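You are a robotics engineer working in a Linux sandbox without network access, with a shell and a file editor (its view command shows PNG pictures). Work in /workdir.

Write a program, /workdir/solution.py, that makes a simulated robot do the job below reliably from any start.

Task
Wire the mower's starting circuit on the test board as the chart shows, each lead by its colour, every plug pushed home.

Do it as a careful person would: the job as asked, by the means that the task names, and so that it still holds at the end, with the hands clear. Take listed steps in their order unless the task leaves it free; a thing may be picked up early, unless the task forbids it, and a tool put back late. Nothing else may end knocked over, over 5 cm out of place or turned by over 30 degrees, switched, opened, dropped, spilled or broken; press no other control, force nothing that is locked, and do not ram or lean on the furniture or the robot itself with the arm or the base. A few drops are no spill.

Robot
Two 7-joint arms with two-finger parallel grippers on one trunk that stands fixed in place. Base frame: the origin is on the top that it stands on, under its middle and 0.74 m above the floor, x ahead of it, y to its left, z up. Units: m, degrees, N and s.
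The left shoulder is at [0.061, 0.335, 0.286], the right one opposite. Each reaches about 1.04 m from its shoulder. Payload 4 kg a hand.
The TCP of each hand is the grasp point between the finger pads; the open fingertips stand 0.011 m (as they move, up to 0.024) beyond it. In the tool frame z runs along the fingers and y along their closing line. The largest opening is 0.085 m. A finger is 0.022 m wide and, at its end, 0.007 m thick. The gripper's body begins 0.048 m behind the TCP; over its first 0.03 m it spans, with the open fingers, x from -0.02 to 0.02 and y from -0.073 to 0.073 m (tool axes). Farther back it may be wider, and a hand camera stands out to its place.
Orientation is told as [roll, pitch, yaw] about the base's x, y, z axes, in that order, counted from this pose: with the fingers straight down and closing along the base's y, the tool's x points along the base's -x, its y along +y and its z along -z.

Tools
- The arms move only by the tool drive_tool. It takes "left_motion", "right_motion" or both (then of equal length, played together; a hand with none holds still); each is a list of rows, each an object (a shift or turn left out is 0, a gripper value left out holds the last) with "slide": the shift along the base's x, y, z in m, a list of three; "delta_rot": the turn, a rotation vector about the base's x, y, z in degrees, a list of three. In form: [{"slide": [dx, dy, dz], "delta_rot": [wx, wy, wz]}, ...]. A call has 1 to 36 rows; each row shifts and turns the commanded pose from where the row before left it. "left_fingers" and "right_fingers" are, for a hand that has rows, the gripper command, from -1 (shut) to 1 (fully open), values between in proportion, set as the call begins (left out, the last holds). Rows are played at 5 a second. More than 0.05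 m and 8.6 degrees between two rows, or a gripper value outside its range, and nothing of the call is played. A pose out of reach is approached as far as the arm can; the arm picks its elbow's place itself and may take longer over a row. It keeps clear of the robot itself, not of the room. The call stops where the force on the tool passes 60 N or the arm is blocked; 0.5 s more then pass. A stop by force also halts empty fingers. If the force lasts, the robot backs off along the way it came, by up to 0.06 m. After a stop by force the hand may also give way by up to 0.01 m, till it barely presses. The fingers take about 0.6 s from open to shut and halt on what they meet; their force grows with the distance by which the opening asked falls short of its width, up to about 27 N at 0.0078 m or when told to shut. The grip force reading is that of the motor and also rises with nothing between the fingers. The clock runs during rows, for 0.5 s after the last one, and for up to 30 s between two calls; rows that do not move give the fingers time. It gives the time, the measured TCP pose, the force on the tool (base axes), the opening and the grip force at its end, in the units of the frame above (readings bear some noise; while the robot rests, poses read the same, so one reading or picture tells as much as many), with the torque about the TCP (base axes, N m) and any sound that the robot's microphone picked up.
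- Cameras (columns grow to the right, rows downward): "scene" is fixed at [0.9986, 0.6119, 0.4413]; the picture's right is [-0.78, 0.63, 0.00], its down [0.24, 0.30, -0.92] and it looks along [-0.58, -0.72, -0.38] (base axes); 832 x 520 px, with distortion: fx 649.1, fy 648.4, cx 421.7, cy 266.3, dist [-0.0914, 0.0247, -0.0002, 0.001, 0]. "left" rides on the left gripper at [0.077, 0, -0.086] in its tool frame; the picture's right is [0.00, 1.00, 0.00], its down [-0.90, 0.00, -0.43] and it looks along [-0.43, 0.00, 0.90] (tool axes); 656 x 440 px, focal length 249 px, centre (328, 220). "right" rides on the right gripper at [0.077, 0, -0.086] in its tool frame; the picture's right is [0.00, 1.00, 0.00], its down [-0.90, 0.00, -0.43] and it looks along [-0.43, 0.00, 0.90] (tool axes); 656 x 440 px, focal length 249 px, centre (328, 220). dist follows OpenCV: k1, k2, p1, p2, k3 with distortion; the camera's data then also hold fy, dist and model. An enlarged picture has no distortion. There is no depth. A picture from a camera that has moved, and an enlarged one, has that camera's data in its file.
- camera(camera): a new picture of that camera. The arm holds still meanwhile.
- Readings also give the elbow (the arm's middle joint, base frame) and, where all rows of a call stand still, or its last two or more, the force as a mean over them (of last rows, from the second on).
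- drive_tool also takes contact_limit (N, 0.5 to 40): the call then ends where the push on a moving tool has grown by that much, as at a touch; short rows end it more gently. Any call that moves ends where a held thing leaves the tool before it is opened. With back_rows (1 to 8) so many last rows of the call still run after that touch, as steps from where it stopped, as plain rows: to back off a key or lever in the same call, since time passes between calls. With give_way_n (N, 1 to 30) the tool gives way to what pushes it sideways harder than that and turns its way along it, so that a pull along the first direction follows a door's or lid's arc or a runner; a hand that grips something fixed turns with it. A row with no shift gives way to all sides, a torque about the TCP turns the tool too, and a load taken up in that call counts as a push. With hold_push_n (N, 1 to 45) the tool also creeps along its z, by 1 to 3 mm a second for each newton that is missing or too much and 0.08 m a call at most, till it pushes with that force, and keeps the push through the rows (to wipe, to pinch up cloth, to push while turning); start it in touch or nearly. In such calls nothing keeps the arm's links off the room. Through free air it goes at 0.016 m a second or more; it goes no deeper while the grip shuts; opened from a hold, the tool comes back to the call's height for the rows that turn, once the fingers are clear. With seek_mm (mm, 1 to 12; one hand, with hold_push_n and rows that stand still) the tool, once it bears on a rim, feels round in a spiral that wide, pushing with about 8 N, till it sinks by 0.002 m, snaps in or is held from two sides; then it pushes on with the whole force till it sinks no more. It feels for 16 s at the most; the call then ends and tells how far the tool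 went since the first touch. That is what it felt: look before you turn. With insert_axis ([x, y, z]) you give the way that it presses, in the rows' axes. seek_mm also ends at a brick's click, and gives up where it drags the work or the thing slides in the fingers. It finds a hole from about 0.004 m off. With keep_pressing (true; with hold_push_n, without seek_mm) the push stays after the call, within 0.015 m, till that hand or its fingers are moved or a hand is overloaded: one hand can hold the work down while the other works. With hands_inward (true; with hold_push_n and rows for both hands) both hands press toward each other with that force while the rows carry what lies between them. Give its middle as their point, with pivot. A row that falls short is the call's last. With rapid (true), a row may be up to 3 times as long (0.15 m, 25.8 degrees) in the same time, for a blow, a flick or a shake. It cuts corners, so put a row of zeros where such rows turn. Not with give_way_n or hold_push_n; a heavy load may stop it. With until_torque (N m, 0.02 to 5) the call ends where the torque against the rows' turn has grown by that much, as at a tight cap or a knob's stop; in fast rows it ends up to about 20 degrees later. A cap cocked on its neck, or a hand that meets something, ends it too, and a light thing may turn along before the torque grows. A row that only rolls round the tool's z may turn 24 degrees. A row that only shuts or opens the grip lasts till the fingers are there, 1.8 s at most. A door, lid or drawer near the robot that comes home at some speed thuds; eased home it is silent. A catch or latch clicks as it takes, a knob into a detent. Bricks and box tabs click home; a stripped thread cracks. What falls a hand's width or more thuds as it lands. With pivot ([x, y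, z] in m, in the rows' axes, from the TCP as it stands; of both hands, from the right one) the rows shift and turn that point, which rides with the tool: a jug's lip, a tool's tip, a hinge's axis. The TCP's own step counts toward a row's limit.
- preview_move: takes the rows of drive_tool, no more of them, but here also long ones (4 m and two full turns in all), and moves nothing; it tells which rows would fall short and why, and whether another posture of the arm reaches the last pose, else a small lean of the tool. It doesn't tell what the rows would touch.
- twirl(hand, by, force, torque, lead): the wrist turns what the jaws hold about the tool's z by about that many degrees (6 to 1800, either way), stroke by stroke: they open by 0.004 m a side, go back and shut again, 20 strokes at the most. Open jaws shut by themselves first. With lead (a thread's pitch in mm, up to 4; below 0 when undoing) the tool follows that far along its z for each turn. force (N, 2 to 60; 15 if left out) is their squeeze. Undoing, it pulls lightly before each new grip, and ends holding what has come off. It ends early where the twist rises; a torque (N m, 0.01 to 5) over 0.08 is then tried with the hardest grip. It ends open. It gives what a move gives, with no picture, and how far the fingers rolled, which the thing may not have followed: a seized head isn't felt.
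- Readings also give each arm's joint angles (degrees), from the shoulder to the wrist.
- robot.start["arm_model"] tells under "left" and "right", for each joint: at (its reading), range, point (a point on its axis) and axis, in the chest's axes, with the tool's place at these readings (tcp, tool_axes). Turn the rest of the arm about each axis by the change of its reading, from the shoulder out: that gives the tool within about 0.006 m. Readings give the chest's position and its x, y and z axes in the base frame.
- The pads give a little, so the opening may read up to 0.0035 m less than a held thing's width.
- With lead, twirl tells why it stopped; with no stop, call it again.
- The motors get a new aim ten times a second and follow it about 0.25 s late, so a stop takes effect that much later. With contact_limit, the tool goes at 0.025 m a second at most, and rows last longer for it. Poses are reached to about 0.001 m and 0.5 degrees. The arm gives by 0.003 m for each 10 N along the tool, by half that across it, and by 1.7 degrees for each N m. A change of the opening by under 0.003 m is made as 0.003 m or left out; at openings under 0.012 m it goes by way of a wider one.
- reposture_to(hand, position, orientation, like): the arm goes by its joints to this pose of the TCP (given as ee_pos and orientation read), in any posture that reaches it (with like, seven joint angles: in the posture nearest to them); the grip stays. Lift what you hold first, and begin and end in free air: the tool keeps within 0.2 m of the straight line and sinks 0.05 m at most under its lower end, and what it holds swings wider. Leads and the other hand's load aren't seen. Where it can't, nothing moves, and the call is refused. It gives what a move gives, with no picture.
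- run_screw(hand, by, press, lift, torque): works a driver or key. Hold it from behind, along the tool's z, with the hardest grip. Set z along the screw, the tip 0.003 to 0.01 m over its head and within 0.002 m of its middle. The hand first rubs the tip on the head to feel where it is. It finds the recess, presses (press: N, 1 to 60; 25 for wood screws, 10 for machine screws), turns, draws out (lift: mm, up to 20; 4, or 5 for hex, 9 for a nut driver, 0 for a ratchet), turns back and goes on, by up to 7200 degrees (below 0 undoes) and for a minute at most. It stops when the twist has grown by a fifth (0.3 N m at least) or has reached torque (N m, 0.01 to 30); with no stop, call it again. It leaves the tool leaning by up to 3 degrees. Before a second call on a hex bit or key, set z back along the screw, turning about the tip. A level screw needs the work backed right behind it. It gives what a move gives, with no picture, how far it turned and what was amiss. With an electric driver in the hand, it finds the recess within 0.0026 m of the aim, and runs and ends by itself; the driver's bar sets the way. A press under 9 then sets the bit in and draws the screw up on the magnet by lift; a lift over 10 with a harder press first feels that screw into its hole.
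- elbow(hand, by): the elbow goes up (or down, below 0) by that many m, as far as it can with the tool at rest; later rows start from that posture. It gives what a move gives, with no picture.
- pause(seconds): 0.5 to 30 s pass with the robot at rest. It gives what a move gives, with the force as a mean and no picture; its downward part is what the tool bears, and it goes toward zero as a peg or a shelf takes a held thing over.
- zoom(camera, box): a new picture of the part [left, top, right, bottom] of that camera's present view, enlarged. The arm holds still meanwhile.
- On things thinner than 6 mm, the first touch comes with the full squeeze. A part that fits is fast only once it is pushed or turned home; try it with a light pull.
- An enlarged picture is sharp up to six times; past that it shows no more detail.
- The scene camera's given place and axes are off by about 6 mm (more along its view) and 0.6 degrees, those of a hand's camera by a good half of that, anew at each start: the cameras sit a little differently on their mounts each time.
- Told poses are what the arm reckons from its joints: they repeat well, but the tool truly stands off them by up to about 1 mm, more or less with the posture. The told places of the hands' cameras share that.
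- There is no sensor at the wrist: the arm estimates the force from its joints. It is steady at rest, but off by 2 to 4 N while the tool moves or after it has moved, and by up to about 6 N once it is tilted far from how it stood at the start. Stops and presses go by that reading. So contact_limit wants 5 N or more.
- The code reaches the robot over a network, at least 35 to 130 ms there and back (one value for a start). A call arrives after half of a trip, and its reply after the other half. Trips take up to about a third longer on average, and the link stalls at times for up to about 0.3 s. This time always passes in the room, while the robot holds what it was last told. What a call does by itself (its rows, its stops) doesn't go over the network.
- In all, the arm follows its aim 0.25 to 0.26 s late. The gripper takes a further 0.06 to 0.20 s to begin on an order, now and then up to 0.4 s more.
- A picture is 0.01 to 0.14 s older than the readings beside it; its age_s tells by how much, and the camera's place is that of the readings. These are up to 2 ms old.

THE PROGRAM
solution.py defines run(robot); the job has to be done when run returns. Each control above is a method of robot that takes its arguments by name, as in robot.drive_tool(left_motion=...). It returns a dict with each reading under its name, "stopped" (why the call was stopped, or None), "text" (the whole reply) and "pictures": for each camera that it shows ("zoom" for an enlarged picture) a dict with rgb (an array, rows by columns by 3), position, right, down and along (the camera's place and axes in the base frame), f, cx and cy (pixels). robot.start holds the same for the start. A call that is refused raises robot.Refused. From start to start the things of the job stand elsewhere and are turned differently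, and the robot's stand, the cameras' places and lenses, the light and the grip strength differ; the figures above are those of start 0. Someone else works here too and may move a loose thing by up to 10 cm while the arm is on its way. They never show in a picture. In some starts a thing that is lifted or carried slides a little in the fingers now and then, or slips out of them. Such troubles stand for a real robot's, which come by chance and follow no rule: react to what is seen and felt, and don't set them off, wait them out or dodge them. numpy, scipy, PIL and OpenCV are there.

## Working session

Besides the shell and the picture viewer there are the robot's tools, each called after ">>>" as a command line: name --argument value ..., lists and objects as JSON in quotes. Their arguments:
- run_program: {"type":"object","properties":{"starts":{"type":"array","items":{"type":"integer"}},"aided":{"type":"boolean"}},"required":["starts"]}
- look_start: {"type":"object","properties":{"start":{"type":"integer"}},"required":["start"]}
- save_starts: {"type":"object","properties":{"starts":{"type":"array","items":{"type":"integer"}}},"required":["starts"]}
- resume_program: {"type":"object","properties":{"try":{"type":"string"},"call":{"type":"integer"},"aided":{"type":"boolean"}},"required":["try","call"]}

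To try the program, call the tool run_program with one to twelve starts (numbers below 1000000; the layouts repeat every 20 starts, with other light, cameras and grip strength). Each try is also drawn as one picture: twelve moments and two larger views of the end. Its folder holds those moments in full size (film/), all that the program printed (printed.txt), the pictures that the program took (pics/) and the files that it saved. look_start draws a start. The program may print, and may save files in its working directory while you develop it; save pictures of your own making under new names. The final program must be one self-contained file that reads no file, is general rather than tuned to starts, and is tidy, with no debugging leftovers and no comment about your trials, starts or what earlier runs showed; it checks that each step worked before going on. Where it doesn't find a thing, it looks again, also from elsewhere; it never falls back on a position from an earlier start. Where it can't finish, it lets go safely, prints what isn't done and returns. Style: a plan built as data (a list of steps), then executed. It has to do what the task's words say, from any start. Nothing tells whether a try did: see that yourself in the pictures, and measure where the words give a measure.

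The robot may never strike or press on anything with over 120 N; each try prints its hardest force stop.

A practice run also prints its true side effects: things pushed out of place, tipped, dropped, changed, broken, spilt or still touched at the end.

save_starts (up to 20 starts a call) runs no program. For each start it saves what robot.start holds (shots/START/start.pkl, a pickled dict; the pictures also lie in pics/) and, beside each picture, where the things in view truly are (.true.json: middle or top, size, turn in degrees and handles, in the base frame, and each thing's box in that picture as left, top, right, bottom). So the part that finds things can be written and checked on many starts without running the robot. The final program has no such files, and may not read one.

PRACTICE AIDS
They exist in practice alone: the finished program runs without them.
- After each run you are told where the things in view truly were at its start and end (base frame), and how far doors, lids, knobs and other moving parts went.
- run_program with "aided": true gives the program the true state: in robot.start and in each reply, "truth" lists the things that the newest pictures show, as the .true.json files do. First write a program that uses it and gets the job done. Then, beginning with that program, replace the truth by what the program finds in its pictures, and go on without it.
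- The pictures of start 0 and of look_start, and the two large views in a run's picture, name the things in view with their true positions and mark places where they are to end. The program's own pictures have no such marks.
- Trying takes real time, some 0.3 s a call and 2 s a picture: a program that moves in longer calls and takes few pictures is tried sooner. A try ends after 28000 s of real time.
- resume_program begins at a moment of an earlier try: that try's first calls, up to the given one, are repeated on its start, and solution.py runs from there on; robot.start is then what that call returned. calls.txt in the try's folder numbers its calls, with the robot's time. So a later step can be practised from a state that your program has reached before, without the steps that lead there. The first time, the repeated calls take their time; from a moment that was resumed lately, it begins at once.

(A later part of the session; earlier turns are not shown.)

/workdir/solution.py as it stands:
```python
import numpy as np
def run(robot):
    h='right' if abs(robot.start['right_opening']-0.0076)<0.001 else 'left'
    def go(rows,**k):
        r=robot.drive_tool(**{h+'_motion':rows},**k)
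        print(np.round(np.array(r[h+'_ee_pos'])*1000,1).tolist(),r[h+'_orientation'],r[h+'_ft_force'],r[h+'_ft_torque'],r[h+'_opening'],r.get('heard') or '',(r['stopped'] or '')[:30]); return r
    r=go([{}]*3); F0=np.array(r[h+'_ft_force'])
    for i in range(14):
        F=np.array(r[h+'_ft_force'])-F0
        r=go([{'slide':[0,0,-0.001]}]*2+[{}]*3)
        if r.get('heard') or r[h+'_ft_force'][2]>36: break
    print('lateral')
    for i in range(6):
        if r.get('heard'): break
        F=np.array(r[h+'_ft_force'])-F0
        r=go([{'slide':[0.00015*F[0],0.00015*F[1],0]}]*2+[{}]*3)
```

>>> resume_program --try "017_start205" --call 131 --aided true

```text
start 205: the program ran to its end; ended at 296 s after 20 calls; force stops 0; side effects: tb yellow lead a is still touched; tb yellow lead is still touched; picture: runs/018_start205/film.png
truly, at the start (base frame, m): red lead middle [0.163, -0.916, 0.003]; red plug middle [0.287, -0.925, 0.006], turned 97.0 degrees; red plug middle [0.282, -0.878, 0.006], turned 97.0 degrees; blue lead middle [0.122, -0.231, 0.003]; blue plug middle [0.224, -0.203, 0.006], turned 92.0 degrees; black lead middle [0.252, -0.736, 0.003]; black plug middle [0.369, -0.767, 0.006], turned 77.0 degrees; black plug middle [0.379, -0.72, 0.006], turned 77.0 degrees; yellow lead middle [0.259, -0.198, 0.003]; yellow plug middle [0.37, -0.241, 0.006], turned 117.0 degrees; yellow plug middle [0.348, -0.198, 0.006], turned 117.0 degrees; rusty rewind spring middle [0.332, 0.09, 0.006], turned 90.0 degrees
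truly, at the end (base frame, m): red lead middle [0.163, -0.916, 0.003]; red plug middle [0.287, -0.925, 0.006], turned 97.0 degrees; red plug middle [0.282, -0.878, 0.006], turned 97.0 degrees; blue lead middle [0.121, -0.232, 0.003]; blue plug middle [0.223, -0.212, 0.006], turned 88.0 degrees; black lead middle [0.252, -0.736, 0.003]; black plug middle [0.369, -0.767, 0.006], turned 77.0 degrees; black plug middle [0.379, -0.72, 0.006], turned 77.0 degrees; yellow lead middle [0.162, -0.349, 0.056]; yellow plug middle [0.156, -0.446, 0.083], turned 150.0 degrees; yellow plug middle [0.276, -0.264, 0.008], turned 165.0 degrees; wiring chart middle [-0.132, -0.526, 0.133], turned 92.0 degrees
[164.9, -431.6, 123.8] [-0.5, 69.1, 59.5] [1.1, -1.0, -1.7] [-0.01, 0.35, -0.08] 0.0076  
[165.0, -431.7, 123.7] [-0.6, 69.3, 59.4] [1.2, 0.0, 1.2] [0.0, 0.37, -0.09] 0.0076  
[164.9, -432.0, 123.8] [-0.7, 69.4, 59.2] [1.9, 0.5, 2.8] [-0.11, 0.46, -0.17] 0.0076  
[164.8, -432.2, 123.8] [-1.0, 69.6, 59.0] [2.3, 0.5, 4.6] [-0.14, 0.44, -0.15] 0.0076  
[164.7, -433.0, 123.5] [-1.1, 69.8, 58.9] [1.9, 1.8, 7.4] [-0.02, 0.37, -0.11] 0.0076  
[164.8, -433.1, 123.4] [-1.1, 70.0, 58.8] [1.5, 1.9, 9.3] [-0.04, 0.4, -0.11] 0.0076  
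[164.8, -433.4, 123.3] [-1.2, 70.1, 58.7] [1.3, 3.0, 11.6] [0.0, 0.42, -0.1] 0.0076  
[164.8, -433.7, 123.2] [-1.3, 70.2, 58.6] [1.0, 3.0, 12.7] [0.02, 0.42, -0.13] 0.0076  
[164.7, -434.1, 123.1] [-1.5, 70.3, 58.4] [1.2, 4.0, 14.5] [0.01, 0.47, -0.13] 0.0076  
[164.7, -434.1, 123.0] [-2.0, 70.5, 58.0] [1.6, 3.9, 16.4] [-0.02, 0.47, -0.13] 0.0076  
[164.7, -434.1, 123.0] [-2.1, 70.7, 57.7] [1.1, 3.5, 18.0] [-0.06, 0.5, -0.14] 0.0076  
[164.8, -434.2, 122.9] [-2.3, 70.9, 57.6] [0.9, 4.5, 20.1] [-0.07, 0.52, -0.17] 0.0076  
[165.0, -434.2, 122.8] [-2.4, 71.0, 57.4] [0.7, 5.9, 22.4] [-0.08, 0.53, -0.16] 0.0076  
[165.1, -434.4, 122.7] [-2.6, 71.2, 57.2] [0.7, 7.3, 24.6] [-0.09, 0.56, -0.18] 0.0076  
[165.2, -434.7, 122.5] [-2.7, 71.4, 57.0] [0.7, 8.6, 27.0] [-0.09, 0.59, -0.22] 0.0076  
lateral
[165.1, -434.4, 122.4] [-3.5, 71.5, 56.4] [1.4, 3.3, 26.0] [-0.22, 0.53, -0.22] 0.0076  
[164.9, -433.8, 122.4] [-3.6, 71.6, 56.4] [0.6, 1.3, 25.9] [-0.12, 0.47, -0.07] 0.0076  
[164.9, -433.7, 122.3] [-3.7, 71.6, 56.3] [0.7, 0.0, 25.7] [-0.13, 0.45, -0.07] 0.0076  
[164.9, -433.7, 122.3] [-3.7, 71.6, 56.3] [0.7, 0.1, 25.7] [-0.12, 0.44, -0.07] 0.0076  
[164.9, -431.4, 117.2] [-3.0, 71.2, 57.1] [1.5, -0.1, 20.3] [-0.24, 0.43, -0.1] 0.0076 snap
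```

```bash
cd /workdir; ls; wc -l src/*.py; cat build.py
```

```text
build.py
pics
runs
shots
solution.py
src
start0
w
   164 src/a_model.py
   320 src/b_vision.py
   228 src/b_vision2.py
   173 src/c_arm.py
   214 src/d_rig.py
   260 src/e_plan.py
   253 src/e_touch.py
   341 src/f_job.py
    17 src/g_run.py
   163 src/z_dev.py
  2133 total
import glob,sys
files=sorted(glob.glob('/workdir/src/[a-y]*.py'))
if len(sys.argv)>1 and sys.argv[1]=='dev': files.append('/workdir/src/z_dev.py')
open('/workdir/solution.py','w').write(''.join(open(f).read() for f in files))
compile(open('/workdir/solution.py').read(),'s','exec')
```

```bash
cd /workdir; cat src/a_model.py src/d_rig.py
```

```text
"""Wire the mower's starting circuit as its chart shows.

The leads lie flat and the sockets face up. A plug is therefore taken with the hand leaning over its
cord, stood upright by tipping the hand the other way, lined up by the hand's camera and pushed in
till it snaps. Where the arm can't lean like that, the plug is first laid down in a better place.
Lengths are in metres, angles in radians, unless a name says otherwise.
"""
import copy
from collections import namedtuple
from contextlib import contextmanager

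import cv2
import numpy as np
from scipy.ndimage import distance_transform_edt, map_coordinates
from scipy.optimize import least_squares
from scipy.spatial.transform import Rotation

DEG = np.pi / 180
UP = np.array([0.0, 0.0, 1.0])
HANDS = ("left", "right")

# ---------------------------------------------------------------------------------------------
# The things. Board frame: origin under the plate's middle, x to its front, y toward the solenoid.
# ---------------------------------------------------------------------------------------------

BOARD_BOXES = [  # least corner, greatest corner, material
    ((-0.105, -0.210, 0.000), (0.105, 0.210, 0.012), "wood"),
    ((-0.080, -0.193, 0.012), (-0.009, -0.079, 0.098), "dark"),
    ((-0.077, 0.030, 0.012), (-0.025, 0.168, 0.072), "brass"),
    ((0.031, -0.193, 0.012), (0.085, -0.067, 0.052), "grey"),
    ((0.031, -0.016, 0.012), (0.085, 0.072, 0.052), "dark"),
    ((0.028, 0.072, 0.012), (0.088, 0.174, 0.074), "dark"),
    ((0.040, 0.174, 0.024), (0.076, 0.196, 0.061), "dark"),
]
SOCKETS = {
    "battery -": (-0.0521, -0.1698, 0.098), "battery +": (-0.0521, -0.1018, 0.098),
    "solenoid COIL": (-0.0567, 0.053, 0.072), "solenoid IN": (-0.0567, 0.099, 0.072),
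    "solenoid OUT": (-0.0567, 0.145, 0.072),
    "switch LIGHTS": (0.0528, -0.1309, 0.052), "switch START": (0.0528, -0.0889, 0.052),
    "motor -": (0.053, 0.0059, 0.052), "motor +": (0.053, 0.0519, 0.052),
}
RING_RADIUS, BUSHING_RADIUS = 0.0073, 0.003  # round each socket's hole
LABEL_OFFSET = (0.023, 0.0, 0.00025)  # from a socket to the middle of its white label
LABEL_HALF = (0.0071, 0.0181)

# The chart is a leaning panel; places on it are (across from its middle, up from its foot).
CHART_HALF_WIDTH, CHART_HEIGHT, CHART_DEPTH, CHART_SLOPE = 0.21, 0.30, 0.193, 62 * DEG
CHART_TERMINALS = {
    "battery -": (-0.1595, 0.174), "battery +": (-0.0885, 0.174),
    "solenoid COIL": (0.072, 0.180), "solenoid IN": (0.120, 0.180), "solenoid OUT": (0.168, 0.180),
    "switch LIGHTS": (-0.120, 0.087), "switch START": (-0.076, 0.087),
    "motor -": (0.0235, 0.087), "motor +": (0.072, 0.087),
}
CHART_FRAMES = [(-0.184, 0.157, -0.0645, 0.240), (0.047, 0.163, 0.193, 0.246),
                (-0.186, 0.019, -0.055, 0.104), (0.001, 0.019, 0.095, 0.104)]
CHART_TEXTS = [(-0.185, 0.278, 0.185, 0.292), (-0.177, 0.219, -0.072, 0.234), (0.057, 0.224, 0.183, 0.241),
               (0.054, 0.196, 0.186, 0.208), (-0.180, 0.025, -0.062, 0.039), (0.006, 0.029, 0.088, 0.036),
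               (-0.139, 0.060, -0.058, 0.068), (-0.172, 0.200, -0.146, 0.205), (0.011, 0.068, 0.037, 0.073)]

COLOURS = ("yellow", "red", "blue", "black")  # in this order the fewest leads get in the hand's way
PLUG_RADIUS, PLUG_FACE, PLUG_TIP = 0.006, 0.015, 0.029  # its face and its pin's tip, from its middle
OPEN = 0.022  # the fingers' opening for taking a plug
LEAD_SPARE = 0.19  # a lead is this much longer than the way between its sockets


class Trouble(Exception):
    """A step didn't work out; the message says how."""


class Stuck(Trouble):
    """A plug can't be found, or can't be handled where it is."""


# ---------------------------------------------------------------------------------------------
# Geometry
# ---------------------------------------------------------------------------------------------

def unit(v):
    return v / (np.linalg.norm(v, axis=-1, keepdims=True) + 1e-12)


def wrap(angle):
    return (angle + np.pi) % (2 * np.pi) - np.pi


def heading(angle):
    return np.stack([np.cos(angle), np.sin(angle), np.zeros_like(angle)], -1)


def bearing(v):
    return np.arctan2(v[..., 1], v[..., 0])


def spin(axis, angle):
    """Rotation matrices about the coordinate axis 0, 1 or 2."""
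    angle = np.asarray(angle, float)
    i, j = (axis + 1) % 3, (axis + 2) % 3
    m = np.zeros(angle.shape + (3, 3))
    m[..., axis, axis] = 1
    m[..., i, i] = m[..., j, j] = np.cos(angle)
    m[..., j, i] = np.sin(angle)
    m[..., i, j] = -np.sin(angle)
    return m


def turned(rotation, v):
    return (rotation @ np.asarray(v, float)[..., None])[..., 0]


def transposed(rotation):
    return np.swapaxes(rotation, -1, -2)


def grid(*axes):
    """Every combination of the values, a row each."""
    return np.stack(np.meshgrid(*axes, indexing="ij"), -1).reshape(-1, len(axes))


def span(half, step):
    n = int(round(half / step))
    return np.arange(-n, n + 1) * step


def placed(pose, points):
    """Points of a thing that stands at pose (x, y, yaw), in the base frame; poses may be many."""
    pose = np.asarray(pose, float)
    shift = np.concatenate([pose[..., :2], np.zeros_like(pose[..., :1])], -1)
    moved = np.asarray(points, float) @ transposed(spin(2, pose[..., 2]))
    return moved + (shift[..., None, :] if pose.ndim > 1 else shift)


def relative(pose, points):
    return (points - [pose[0], pose[1], 0]) @ spin(2, pose[2])


def box_distance(points, low, high):
    outside = np.maximum(np.subtract(low, points), np.subtract(points, high))
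    return np.linalg.norm(np.maximum(outside, 0), axis=-1) + np.minimum(outside.max(-1), 0)


def segment_distance(points, a, b):
    t = np.clip((points - a) @ (b - a) / ((b - a) @ (b - a) + 1e-12), 0, 1)
    return np.linalg.norm(points - a - t[..., None] * (b - a), axis=-1)


def hidden_by_board(board, eye, points):
    """Which of the points the board's parts hide from the eye."""
    eye, points = relative(board, eye), relative(board, points)
    way = points - eye
    way = np.where(np.abs(way) < 1e-9, 1e-9, way)
    hidden = np.zeros(points.shape[:-1], bool)
    for low, high, _ in BOARD_BOXES:
        a, b = (low - eye) / way, (high - eye) / way
        enter, leave = np.minimum(a, b).max(-1), np.maximum(a, b).min(-1)
        hidden |= (enter < leave) & (enter < 0.995) & (leave > 0)
    return hidden


def on_chart(across, up):
    """Places on the chart's panel in the chart's frame (origin at the middle of its foot, x to its front)."""
    across, up = np.broadcast_arrays(across, up)
    return np.stack([-up * np.cos(CHART_SLOPE), across, up * np.sin(CHART_SLOPE)], -1)


# ---------------------------------------------------------------------------------------------
# Moving and looking
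# ---------------------------------------------------------------------------------------------

class Rig:
    """The robot, with what it last told and what is known of its cameras and its room."""

    def __init__(self, robot):
        self.robot, self.told = robot, dict(robot.start)
        self.arms = {hand: Arm(robot.start, hand) for hand in HANDS}
        self.room = Room(self.arms)
        self.mounts = {hand: np.zeros(6) for hand in HANDS}
        self.random = np.random.default_rng(0)
        self.lenses = {}  # each hand's camera, placed in the tool's frame
        for hand in HANDS:
            picture, (position, rotation) = robot.start["pictures"][hand], self.pose(hand)
            self.lenses[hand] = {**picture, "position": (picture["position"] - position) @ rotation,
                                 **{name: picture[name] @ rotation for name in ("right", "down", "along")}}

    def call(self, name, **arguments):
        try:
            reply = getattr(self.robot, name)(**arguments)
        except self.robot.Refused as refusal:
            raise Trouble(f"{name} was refused: {refusal}") from refusal
        self.told.update(reply)
        return reply

    def pose(self, hand):
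        turn = Rotation.from_euler("xyz", self.told[f"{hand}_orientation"], degrees=True)
        return np.array(self.told[f"{hand}_ee_pos"]), turn.as_matrix() * [-1, 1, -1]

    def joints(self, hand):
        return np.radians(self.told[f"{hand}_joint angles"])

    def opening(self, hand):
        return self.told[f"{hand}_opening"]

    def force(self, hand):
        return np.array(self.told[f"{hand}_ft_force"])

    # ---- straight moves ----

    def drive(self, hand, poses, step=0.02, opening=None, **options):
        """Moves the tool straight through these poses, by at most step a row."""
        (position, rotation), rows = self.pose(hand), []
        for goal, aim in poses:
            shift, turn = goal - position, Rotation.from_matrix(aim @ rotation.T).as_rotvec(degrees=True)
            count = int(max(np.linalg.norm(shift) / step, np.linalg.norm(turn) / 7)) + 1
            rows += [{"slide": (shift / count).tolist(), "delta_rot": (turn / count).tolist()}] * count
            position, rotation = goal, aim
        if opening is not None:
            options[f"{hand}_fingers"] = opening / 0.0425 - 1
        for first in range(0, len(rows), 36):
            reply = self.call("drive_tool", **{f"{hand}_motion": rows[first:first + 36]}, **options)
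            if reply["stopped"]:
                break
        return reply

    def settle(self, hand, pose):
        """Brings the tool to this pose from above, and makes good what it then misses by."""
        position, rotation = pose
        self.drive(hand, [(position + 0.002 * UP, rotation), pose], step=0.004)
        for _ in range(2):
            if np.linalg.norm((self.pose(hand)[0] - position)[:2]) > 0.0005:
                self.drive(hand, [pose])
        note("   settle mm", 1000 * (self.pose(hand)[0] - position))

    def shift(self, hand, by, **options):
        position, rotation = self.pose(hand)
        return self.drive(hand, [(position + by, rotation)], **options)

    def set_fingers(self, hand, opening):
        return self.call("drive_tool", **{f"{hand}_motion": [{}] * 3, f"{hand}_fingers": opening / 0.0425 - 1})

    # ---- moves by the joints ----

    def hop(self, hand, joints):
        """A short move by the joints."""
        position, rotation, _, _ = self.arms[hand].forward(joints)
        orientation = Rotation.from_matrix(rotation * [-1, 1, -1]).as_euler("xyz", degrees=True)
        reply = self.call("reposture_to", hand=hand, position=position.tolist(), orientation=orientation.tolist(),
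                          like=np.degrees(joints).tolist())
        if reply["stopped"] or np.linalg.norm(self.pose(hand)[0] - position) > 0.01:
            raise Trouble(f"the {hand} arm didn't get there ({reply['stopped']})")

    def travel(self, hand, goal):
        """Takes the empty hand to these joint angles by a way that keeps high and clear of things."""
        arm, start, room = self.arms[hand], self.joints(hand), copy.copy(self.room)
        if np.abs(goal - start).max() < DEG:
            return
        room.arms = {name: self.arms[name].capsules(self.joints(name)) for name in HANDS}
        balls, times = hand_balls(self.opening(hand)), np.linspace(0, 1, 51)
        straight, bulge = start + times[:, None] * (goal - start), np.interp(times, [0, 0.12, 0.88, 1], [0, 1, 1, 0])

        def costs(detours):
            ways = straight + bulge[:, None] * detours[:, None]
            position, rotation, pivots, _ = arm.forward(ways)
            lowest = (carried(position, rotation, balls[:, :3])[..., 2] - balls[:, 3]).min(-1)
            cost = room.hand_cost(hand, position, rotation, balls, 0.03) + 0.2 * arm.strain(ways)
            cost += room.link_cost(hand, arm.shoulder, pivots[..., 3, :], pivots[..., 5, :])
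            cost += (np.maximum(0.2 - lowest, 0) / 0.12) ** 2
            cost = np.where(np.cumprod(np.isinf(cost), 1), 3, np.minimum(cost, 1e4))  # a tight start may be left
            return cost.mean(1) + 0.3 * np.linalg.norm(detours, axis=1) + 0.1 * detours.any(1)

        detours = self.random.normal(size=(90, 7)) * self.random.uniform(0, 0.6, (90, 1))
        detours[:5] = np.outer([0, 0.1, 0.2, 0.35, 0.5], [0, -1, 0, 0, 0, 0.5, 0])
        for spread in (0.15, 0.06, 0):
            cost = costs(detours)
            best = detours[np.argsort(cost)[:4]]
            detours = np.r_[best, np.repeat(best, 10, 0) + self.random.normal(size=(40, 7)) * spread]
        if cost.min() > 100:
            raise Trouble(f"no clear way for the {hand} arm")
        way = straight + bulge[:, None] * best[0]
        corners = way[[0, 6, 44, 50]] if best[0].any() else way[[0, 50]]
        for a, b in zip(corners, corners[1:]):
            count = int(np.max(np.abs(b - a) * [1, 1, 1, 1, 0.8, 0.8, 0.4]) / (40 * DEG)) + 1
            for joints in np.linspace(a, b, count + 1)[1:]:
                self.hop(hand, joints)

    def park(self, hand):
        if np.abs(self.joints(hand) - self.arms[hand].rest).max() > 10 * DEG:
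            self.travel(hand, self.arms[hand].rest)

    def go(self, hand, goal):
        """Brings this hand to the joint angles, with the other one out of its way."""
        self.park(other(hand))
        self.travel(hand, goal)

    def rate(self, hand, position, rotation, cost, start=None, effort=0.0):
        """For ways of the tool (poses along the second axis) with costs so far: their costs with the
        arm's share, and the joint angles along each. effort weighs the move from start to the first pose."""
        arm, chosen = self.arms[hand], np.isfinite(cost)
        cost, result = cost.copy(), np.zeros(position.shape[:2] + (7,))
        if not chosen.any():
            return cost, result
        joints, elbow, wrist = arm.postures(position[chosen], rotation[chosen])
        toll = arm.strain(joints) + np.tile(self.room.link_cost(hand, arm.shoulder, elbow, wrist) + 0.3 * SWIVELS ** 2, 2)
        toll /= np.sqrt(position.shape[1])
        total, links = toll[:, 0], []
        if start is not None:
            total = total + effort * np.linalg.norm((joints[:, 0] - start) * JOINT_WEIGHTS, axis=-1)
        for k in range(1, position.shape[1]):
            change = joints[:, k, :, None] - joints[:, k - 1, None]
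            steps = total[:, None] + 0.5 * ((change * JOINT_WEIGHTS) ** 2).sum(-1)
            steps[np.abs(change).max(-1) > 70 * DEG] = np.inf
            links.append(steps.argmin(-1))
            total = steps.min(-1) + toll[:, k]
        rows, picks = np.arange(len(total)), [total.argmin(1)]
        for link in links[::-1]:
            picks.insert(0, link[rows, picks[0]])
        cost[chosen] += total.min(1)
        result[chosen] = joints[rows[:, None], np.arange(len(picks)), np.array(picks).T]
        return cost, result

    # ---- pictures ----

    def lens_shows(self, hand, points):
        """Which of the points the hand's camera would show now."""
        (position, rotation), lens = self.pose(hand), View(self.lenses[hand], self.mounts[hand])
        lens.cover_with(hand_balls(self.opening(hand)))
        return lens.shows((points - position) @ rotation)

    def picture(self, hand, points=None, margin=0.0):
        """A picture from the hand's camera; with points, one enlarged on them and a margin in metres."""
        position, rotation = self.pose(hand)
        if points is None:
            picture = self.call("camera", camera=hand)["pictures"][hand]
        else:
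            lens, local = View(self.lenses[hand], self.mounts[hand]), (np.atleast_2d(points) - position) @ rotation
            pixels = np.clip(lens.project(local), 0, lens.size)
            margin = margin * lens.focal[0] / np.linalg.norm(local.mean(0) - lens.eye)
            size = lens.size * np.clip(((np.ptp(pixels, axis=0) + 2 * margin) / lens.size).max(), 1 / 6, 1)
            corner = np.clip((pixels.min(0) + pixels.max(0) - size) / 2, 0, lens.size - size)
            picture = self.call("zoom", camera=hand, box=np.r_[corner, corner + size].tolist())["pictures"]["zoom"]
        view, balls = View(picture, self.mounts[hand]), hand_balls(self.opening(hand))
        balls[:, :3] = carried(position, rotation, balls[:, :3])
        links = self.room.posts + [link for name in HANDS for link in self.arms[name].capsules(self.joints(name))[:2]]
        view.cover_with(np.concatenate([balls] + [np.linspace([*a, r], [*b, r], 16) for a, b, r in links]))
        return view

    def look_at(self, points, distance, hands=HANDS, toward=UP, unlike=()):
        """Puts a hand's camera where it sees the points from about that far and from that side, turned
        well away from the rotations in unlike. Tells which hand."""
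        slants = np.r_[[[0, 0]], grid(np.radians([15, 30, 45]), np.arange(8) * 45 * DEG)]
        slant, side, roll = np.c_[np.repeat(slants, 12, 0), np.tile(np.arange(12) * 30 * DEG, len(slants))].T
        facing = spin(2, bearing(toward)) @ spin(1, np.arccos(toward[2])) @ spin(2, side) @ spin(1, slant)
        rotation = facing @ spin(2, roll - side) @ spin(1, -10 * DEG) @ DOWNWARD  # the fingers hide the picture's foot
        eyes = points.mean(0) + distance * facing[..., 2]
        base = 2.5 * slant ** 2
        if self.room.board is not None:
            base += 4 * np.array([hidden_by_board(self.room.board, eye, points).mean() for eye in eyes])
        for earlier in unlike:
            base += 3 * np.maximum(1.5 - Rotation.from_matrix(rotation @ earlier.T).magnitude(), 0)
        sights, options = points + np.linspace(0.15, 0.9, 8)[:, None, None, None] * (eyes[:, None] - points), []
        for hand in hands:
            lens, balls = View(self.lenses[hand], self.mounts[hand]), hand_balls(self.opening(hand))
            position = eyes - turned(rotation, lens.eye)
            pixels = lens.project((points - position[:, None]) @ rotation)
            cost = base + 4 * np.mean(~lens.inside(pixels, 8) | (pixels[..., 1] > 0.54 * lens.size[1]), 1)
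            hidden = (self.room.tall_things(sights, hand) < 0.012).any(0)
            cost += 5 * hidden.mean(1)
            cost += self.room.hand_cost(hand, position, rotation, balls, 0.04)
            cost += (np.maximum(0.2 - position[:, 2], 0) / 0.05) ** 2
            cost, joints = self.rate(hand, position[:, None], rotation[:, None], cost, self.joints(hand), 0.25)
            for i in cheapest(cost, 60):
                own = [segment_distance(sights[:, i], a, b) < r + 0.012 for a, b, r in self.arms[hand].capsules(joints[i, 0])[:2]]
                options.append((cost[i] + 5 * np.mean(np.any(own, (0, 1)) & ~hidden[i]), hand, joints[i, 0]))
        if not options:
            raise Trouble("no arm can look there")
        _, hand, joints = min(options, key=lambda option: option[0])
        self.go(hand, joints)
        return hand
```

```bash
cd /workdir; cat src/e_touch.py
```

```text
# ---------------------------------------------------------------------------------------------
# Handling a plug
# ---------------------------------------------------------------------------------------------

# Where the pin is tried: the plug may have turned in the fingers by so many steps, or be so many steps aside.
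PECKS = np.array([(0, 0), (1, 0), (-1, 0), (0, 1), (0, -1), (2, 0), (-2, 0), (3, 0), (-3, 0),
                  (1.3, 1), (1.3, -1), (-1.3, 1), (-1.3, -1), (4, 0), (-4, 0)]) * [2.8 * DEG, 0.0016]
# The pin's round that pushes a cord off a socket: away from the hand, and aside.
SWEEP = np.array([(0, 0), (14, 0), (7, 10), (-10, 10), (-22, 0), (-10, -10), (7, -10), (14, 0)]) * 0.001
SHOULDER = 0.0307  # fingers that bear on a plug's shoulder come lower than this over the socket once it is home


class Grasp:
    """One hand's work on one plug, along a planned move."""

    def __init__(self, rig, move, colour):
        self.rig, self.room, self.move, self.hand, self.colour = rig, rig.room, move, move.hand, colour
        self.held = None  # the plug in the tool's frame
        self.trail = []  # the joint angles by which it has been carried
        self.near = False  # whether the fingers may be round a plug

    def plug(self):
        position, rotation = self.rig.pose(self.hand)
        return Plug(self.held.score, position + rotation @ self.held.middle, rotation @ self.held.axis)

    def picture(self, plug, margin):
        return self.rig.picture(self.hand, plug_ends(plug), margin)

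    def is_clear(self, pose):
        return np.isfinite(self.room.hand_cost(self.hand, *pose, hand_balls(OPEN)))

    # ---- taking it ----

    def reach(self):
        """Brings the open fingers round the plug, and gives the plug."""
        rig, states = self.rig, self.move.states
        rig.go(self.hand, self.move.joints[0])
        plug = Plug(0, states[GRIPPED, :3], plug_frames(states[GRIPPED])[:, 0])
        if stands_up(states[GRIPPED]):
            self.near = True
            rig.drive(self.hand, [tool_poses(state) for state in states[1:GRIPPED]])
            if rig.drive(self.hand, [tool_poses(states[GRIPPED])], step=0.003, contact_limit=12)["stopped"]:
                raise Trouble("something is in the way to its plug")
            return plug
        plug, self.near = self.look_closely(plug), True
        return plug if self.descend(self.state_at(plug)) < 0.0025 else self.plough(plug)

    def look_closely(self, expected):
        """Measures the lying plug from two places close by."""
        views = [self.picture(expected, 0.025)]
        self.rig.drive(self.hand, [tool_poses(self.move.states[1])])
        views.append(self.picture(expected, 0.025))
        spotted = [plug for view in views for plug in spot_near(view, self.colour, self.room.board, expected.middle, 0.012, 1)
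                   if plug.axis @ expected.axis > 0.85 and plug.score > 0.56]
        plugs = [fit_plug(views, self.colour, plug, spin(2, bearing(plug.axis)), (0.004, 0.0015, 0.003, 0.1, 0.12))
                 for plug in spotted + [expected]]
        plug = max(plugs, key=lambda plug: plug.score - 8 * np.linalg.norm(plug.middle - expected.middle))
        note("close", [round(float(p.score), 2) for p in spotted], round(plug.score, 2), 1000 * (plug.middle - expected.middle))
        if plug.score < (0.22 if spotted else 0.5):
            raise Stuck("its plug isn't where it was seen")
        dev_compare(self, "lying", plug)
        return plug

    def state_at(self, plug):
        """The planned grip, fitted to the plug as it was measured."""
        planned, state = self.move.states[GRIPPED], state_of(plug)
        yaw = state[3] + np.clip(wrap(planned[3] - state[3]), -14 * DEG, 14 * DEG)
        return np.r_[state[:2], max(state[2], PLUG_RADIUS), yaw, np.clip(state[4], -0.2, 0.2), planned[5:]]

    def descend(self, state):
        """Lowers the hand into this state, and tells how high above it the fingers were stopped."""
        self.rig.drive(self.hand, [tool_poses(raised(state, height)) for height in (0.025, 0.016)])
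        self.rig.drive(self.hand, [tool_poses(state)], step=0.0015, contact_limit=7)
        gap = (self.rig.pose(self.hand)[0] - tool_poses(state)[0])[2]
        note("   gap mm", 1000 * gap)
        return gap

    def plough(self, plug):
        """Where something lies close beside the plug: sets the fingers down further along and pushes it aside."""
        rig, hand, state = self.rig, self.hand, self.state_at(plug)
        for along in (0.028, 0.05, -0.04):
            landing = moved(state, along * heading(state[3]))
            if self.is_clear(tool_poses(landing)):
                rig.shift(hand, 0.015 * UP)
                if self.descend(landing) < 0.0025:
                    rig.drive(hand, [tool_poses(raised(state, 0.001))], step=0.002, contact_limit=10)
                    plug = fit_plug([self.picture(plug, 0.015)], self.colour, plug, plug_frames(state), (0.005, 0.002, 0.001, 0.1, 0.03))
                    dev_compare(self, "ploughed", plug)
                    rig.drive(hand, [tool_poses(self.state_at(plug))], step=0.002, contact_limit=7)
                    return plug
        rig.shift(hand, 0.015 * UP)
        if self.descend(state) > 0.005:
            raise Stuck("there is no room for the fingers beside its plug")
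        return plug

    def take(self):
        """Grips the plug and lifts it."""
        rig, hand, plug = self.rig, self.hand, self.reach()
        rig.set_fingers(hand, 0.0)
        if rig.opening(hand) > 0.0135:  # a cord lies alongside: grip above it
            rig.set_fingers(hand, OPEN)
            rig.shift(hand, 0.0035 * UP)
            rig.set_fingers(hand, 0.0)
        if abs(rig.opening(hand) - 0.0118) > 0.0017:
            raise Stuck(f"the fingers shut to {rig.opening(hand):.4f} m, which isn't a plug alone")
        position, rotation = rig.pose(hand)
        in_plane = np.array([1, 0, 1])
        self.held = Plug(plug.score, (plug.middle - position) @ rotation * in_plane, unit(plug.axis @ rotation * in_plane))
        rig.shift(hand, UP * 0.04, step=0.005)
        self.trail = [rig.joints(hand)]
        self.measure()

    def check_hold(self):
        if self.rig.opening(self.hand) < 0.009:
            self.held = None
            raise Trouble("its plug slipped out of the fingers")

    def measure(self):
        """Makes sure of the plug in the fingers and measures how it sits there."""
        self.check_hold()
        (position, rotation), plug = self.rig.pose(self.hand), self.plug()
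        views, frame = [self.picture(plug, 0.01)], np.c_[plug.axis, rotation[:, 1], np.cross(plug.axis, rotation[:, 1])]
        kept = fit_plug(views, self.colour, plug, frame, (0.001, 0.0003, 0.0006, 0.008, 0.035))
        slid = fit_plug(views, self.colour, plug, frame, (0.003, 0.0004, 0.002, 0.015, 0.15))
        dev_compare(self, "prior", plug)
        dev_compare(self, "kept", kept)
        dev_compare(self, "slid", slid)
        plug = slid if slid.score > kept.score + 0.04 else kept
        self.held = Plug(plug.score, (plug.middle - position) @ rotation, plug.axis @ rotation)

    # ---- carrying it ----

    def carry(self):
        """Carries the plug along the move, short of its last state."""
        for joints in self.move.joints[GRIPPED + 2:-1]:
            self.rig.hop(self.hand, joints)
            self.trail.append(joints)
            self.check_hold()

    def pose_for(self, middle, axis):
        """The tool's pose, turned least from its present one, that puts the held plug there."""
        rotation = self.rig.pose(self.hand)[1]
        rotation = Rotation.align_vectors(axis, rotation @ self.held.axis)[0].as_matrix() @ rotation
        return middle - rotation @ self.held.middle, rotation

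    def lower(self, state):
        """Lowers the plug, from just above, into this state or till it touches."""
        position, rotation = tool_poses(state)
        self.rig.drive(self.hand, [(position + 0.015 * UP, rotation)])
        self.rig.drive(self.hand, [(position + 0.001 * UP, rotation)], step=0.0015, contact_limit=7)
        self.held = None

    def put_back(self):
        """Takes the plug back the way it came; where that fails, sets it down where it is."""
        try:
            self.rig.shift(self.hand, 0.02 * UP)
            for joints in self.trail[::-1]:
                self.rig.hop(self.hand, joints)
            self.lower(self.move.states[GRIPPED])
        except Trouble:
            self.rig.shift(self.hand, -UP * (self.plug().middle[2] - PLUG_RADIUS), step=0.005, contact_limit=7)

    def let_go(self):
        """Puts back what the hand still holds, opens the fingers and draws them back."""
        rig, hand = self.rig, self.hand
        if self.held is not None:
            self.put_back()
        if self.near:
            self.held, self.near = None, False
            rig.set_fingers(hand, OPEN)
            position, rotation = rig.pose(hand)
            poses = [(position - back * rotation[:, 2] + 0.01 * UP, rotation) for back in (0.03, 0.05, 0.07)]
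            poses = poses[:1] + [pose for pose in poses[1:] if self.is_clear(pose)]
            rig.drive(hand, poses + [(poses[-1][0] + 0.05 * UP, rotation)], step=0.008)

    # ---- plugging it in ----

    def depth(self, hole):
        return (hole - plug_ends(self.plug())[1])[2]

    def push(self, force):
        return self.rig.shift(self.hand, -UP * 0.034, step=0.001, contact_limit=force)

    def sight_hole(self, socket):
        """Holds the plug upright over the socket; gives where the camera shows its hole, and how well, up to 1."""
        hole = self.room.socket(socket)
        self.rig.drive(self.hand, [self.pose_for(hole + UP * (PLUG_TIP + HOVER), -UP)])
        seen, score = find_socket(self.rig.picture(self.hand, hole, 0.015), hole)
        note("socket", round(score, 2), 1000 * (seen - hole))
        return (seen if score > 0.3 else hole), score

    def sweep(self, hole):
        """Pushes aside, with the pin, a cord that may lie on the socket."""
        rig, hand = self.rig, self.hand
        position, rotation = self.pose_for(hole + UP * (PLUG_TIP + 0.0015), -UP)
        places = position + SWEEP @ [unit(rotation[:, 2] * [1, 1, 0]), rotation[:, 1]]
        rig.drive(hand, [(places[0], rotation)], step=0.002, contact_limit=6)
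        rig.drive(hand, [(place, rotation) for place in places if self.is_clear((place, rotation))], step=0.004, contact_limit=8)
        rig.shift(hand, HOVER * UP)
        self.measure()

    def insert(self, socket, sweep):
        """Lines the plug up over the socket and feels for the hole till the pin is in it. Gives where that was."""
        rig, hand = self.rig, self.hand
        self.measure()
        hole, score = self.sight_hole(socket)
        if sweep:
            self.sweep(hole)
            hole, score = self.sight_hole(socket)
        aside, measured = rig.pose(hand)[1][:, 1], self.held
        for turn, offset in PECKS:
            axis = spin(1, turn) @ measured.axis
            self.held = measured._replace(middle=measured.middle + 0.006 * (axis - measured.axis), axis=axis)
            rig.settle(hand, self.pose_for(hole + offset * aside + UP * (PLUG_TIP + 0.003), -UP))
            rig.shift(hand, -UP * 0.01, step=0.0008, contact_limit=7)
            touch = self.depth(hole)
            note("peck", round(turn / DEG), offset, "depth", 1000 * touch)
            if touch > 0.003:
                reply = self.push(15)
                depth = self.depth(hole)
                note("push 15", 1000 * depth, rig.opening(hand), reply.get("heard"))
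                if depth > max(0.0072, touch + 0.0015) or "snap" in str(reply.get("heard")):
                    place, self.held = self.plug().middle, None
                    return np.r_[(place[:2] + hole[:2]) / 2, self.room.socket(socket)[2]]
            self.check_hold()
            rig.shift(hand, UP * (0.003 + max(self.depth(hole), 0)), step=0.004)
            if touch > 0.003:
                self.held = measured
                self.measure()
                measured = self.held
        raise Trouble(f"the hole of {socket} wasn't found")

    def push_home(self, hole):
        """Pushes the plug that stands in the hole by its shoulder. Tells "home", "proud" or, with no plug there, "gone"."""
        rig, hand, rotation = self.rig, self.hand, self.rig.pose(self.hand)[1]
        corner = FINGERTIP - [PAD_HALF * np.sign(rotation[2, 0]), 0, 0]  # the pads' lowest corner
        for reach, force in ((0.002, 34), (0.003, 40)):
            neck = hole + UP * (PLUG_FACE + 0.0185) + reach * unit(rotation[:, 2] * [1, 1, 0])
            rig.set_fingers(hand, OPEN)
            rig.settle(hand, (neck - rotation @ corner, rotation))
            rig.set_fingers(hand, 0.0)
            if rig.opening(hand) < 0.002:
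                note("no neck")
                return "gone"
            pinch = rig.opening(hand)
            reply = self.push(force)
            height = (carried(*rig.pose(hand), corner[None])[0] - hole)[2]
            note("shoulder", force, "tilt", round(np.arcsin(-rotation[2, 2]) / DEG), pinch, rig.opening(hand), "h", 1000 * height, reply.get("heard"))
            if 0.025 < height < SHOULDER:
                return "home"
        return "proud"
```

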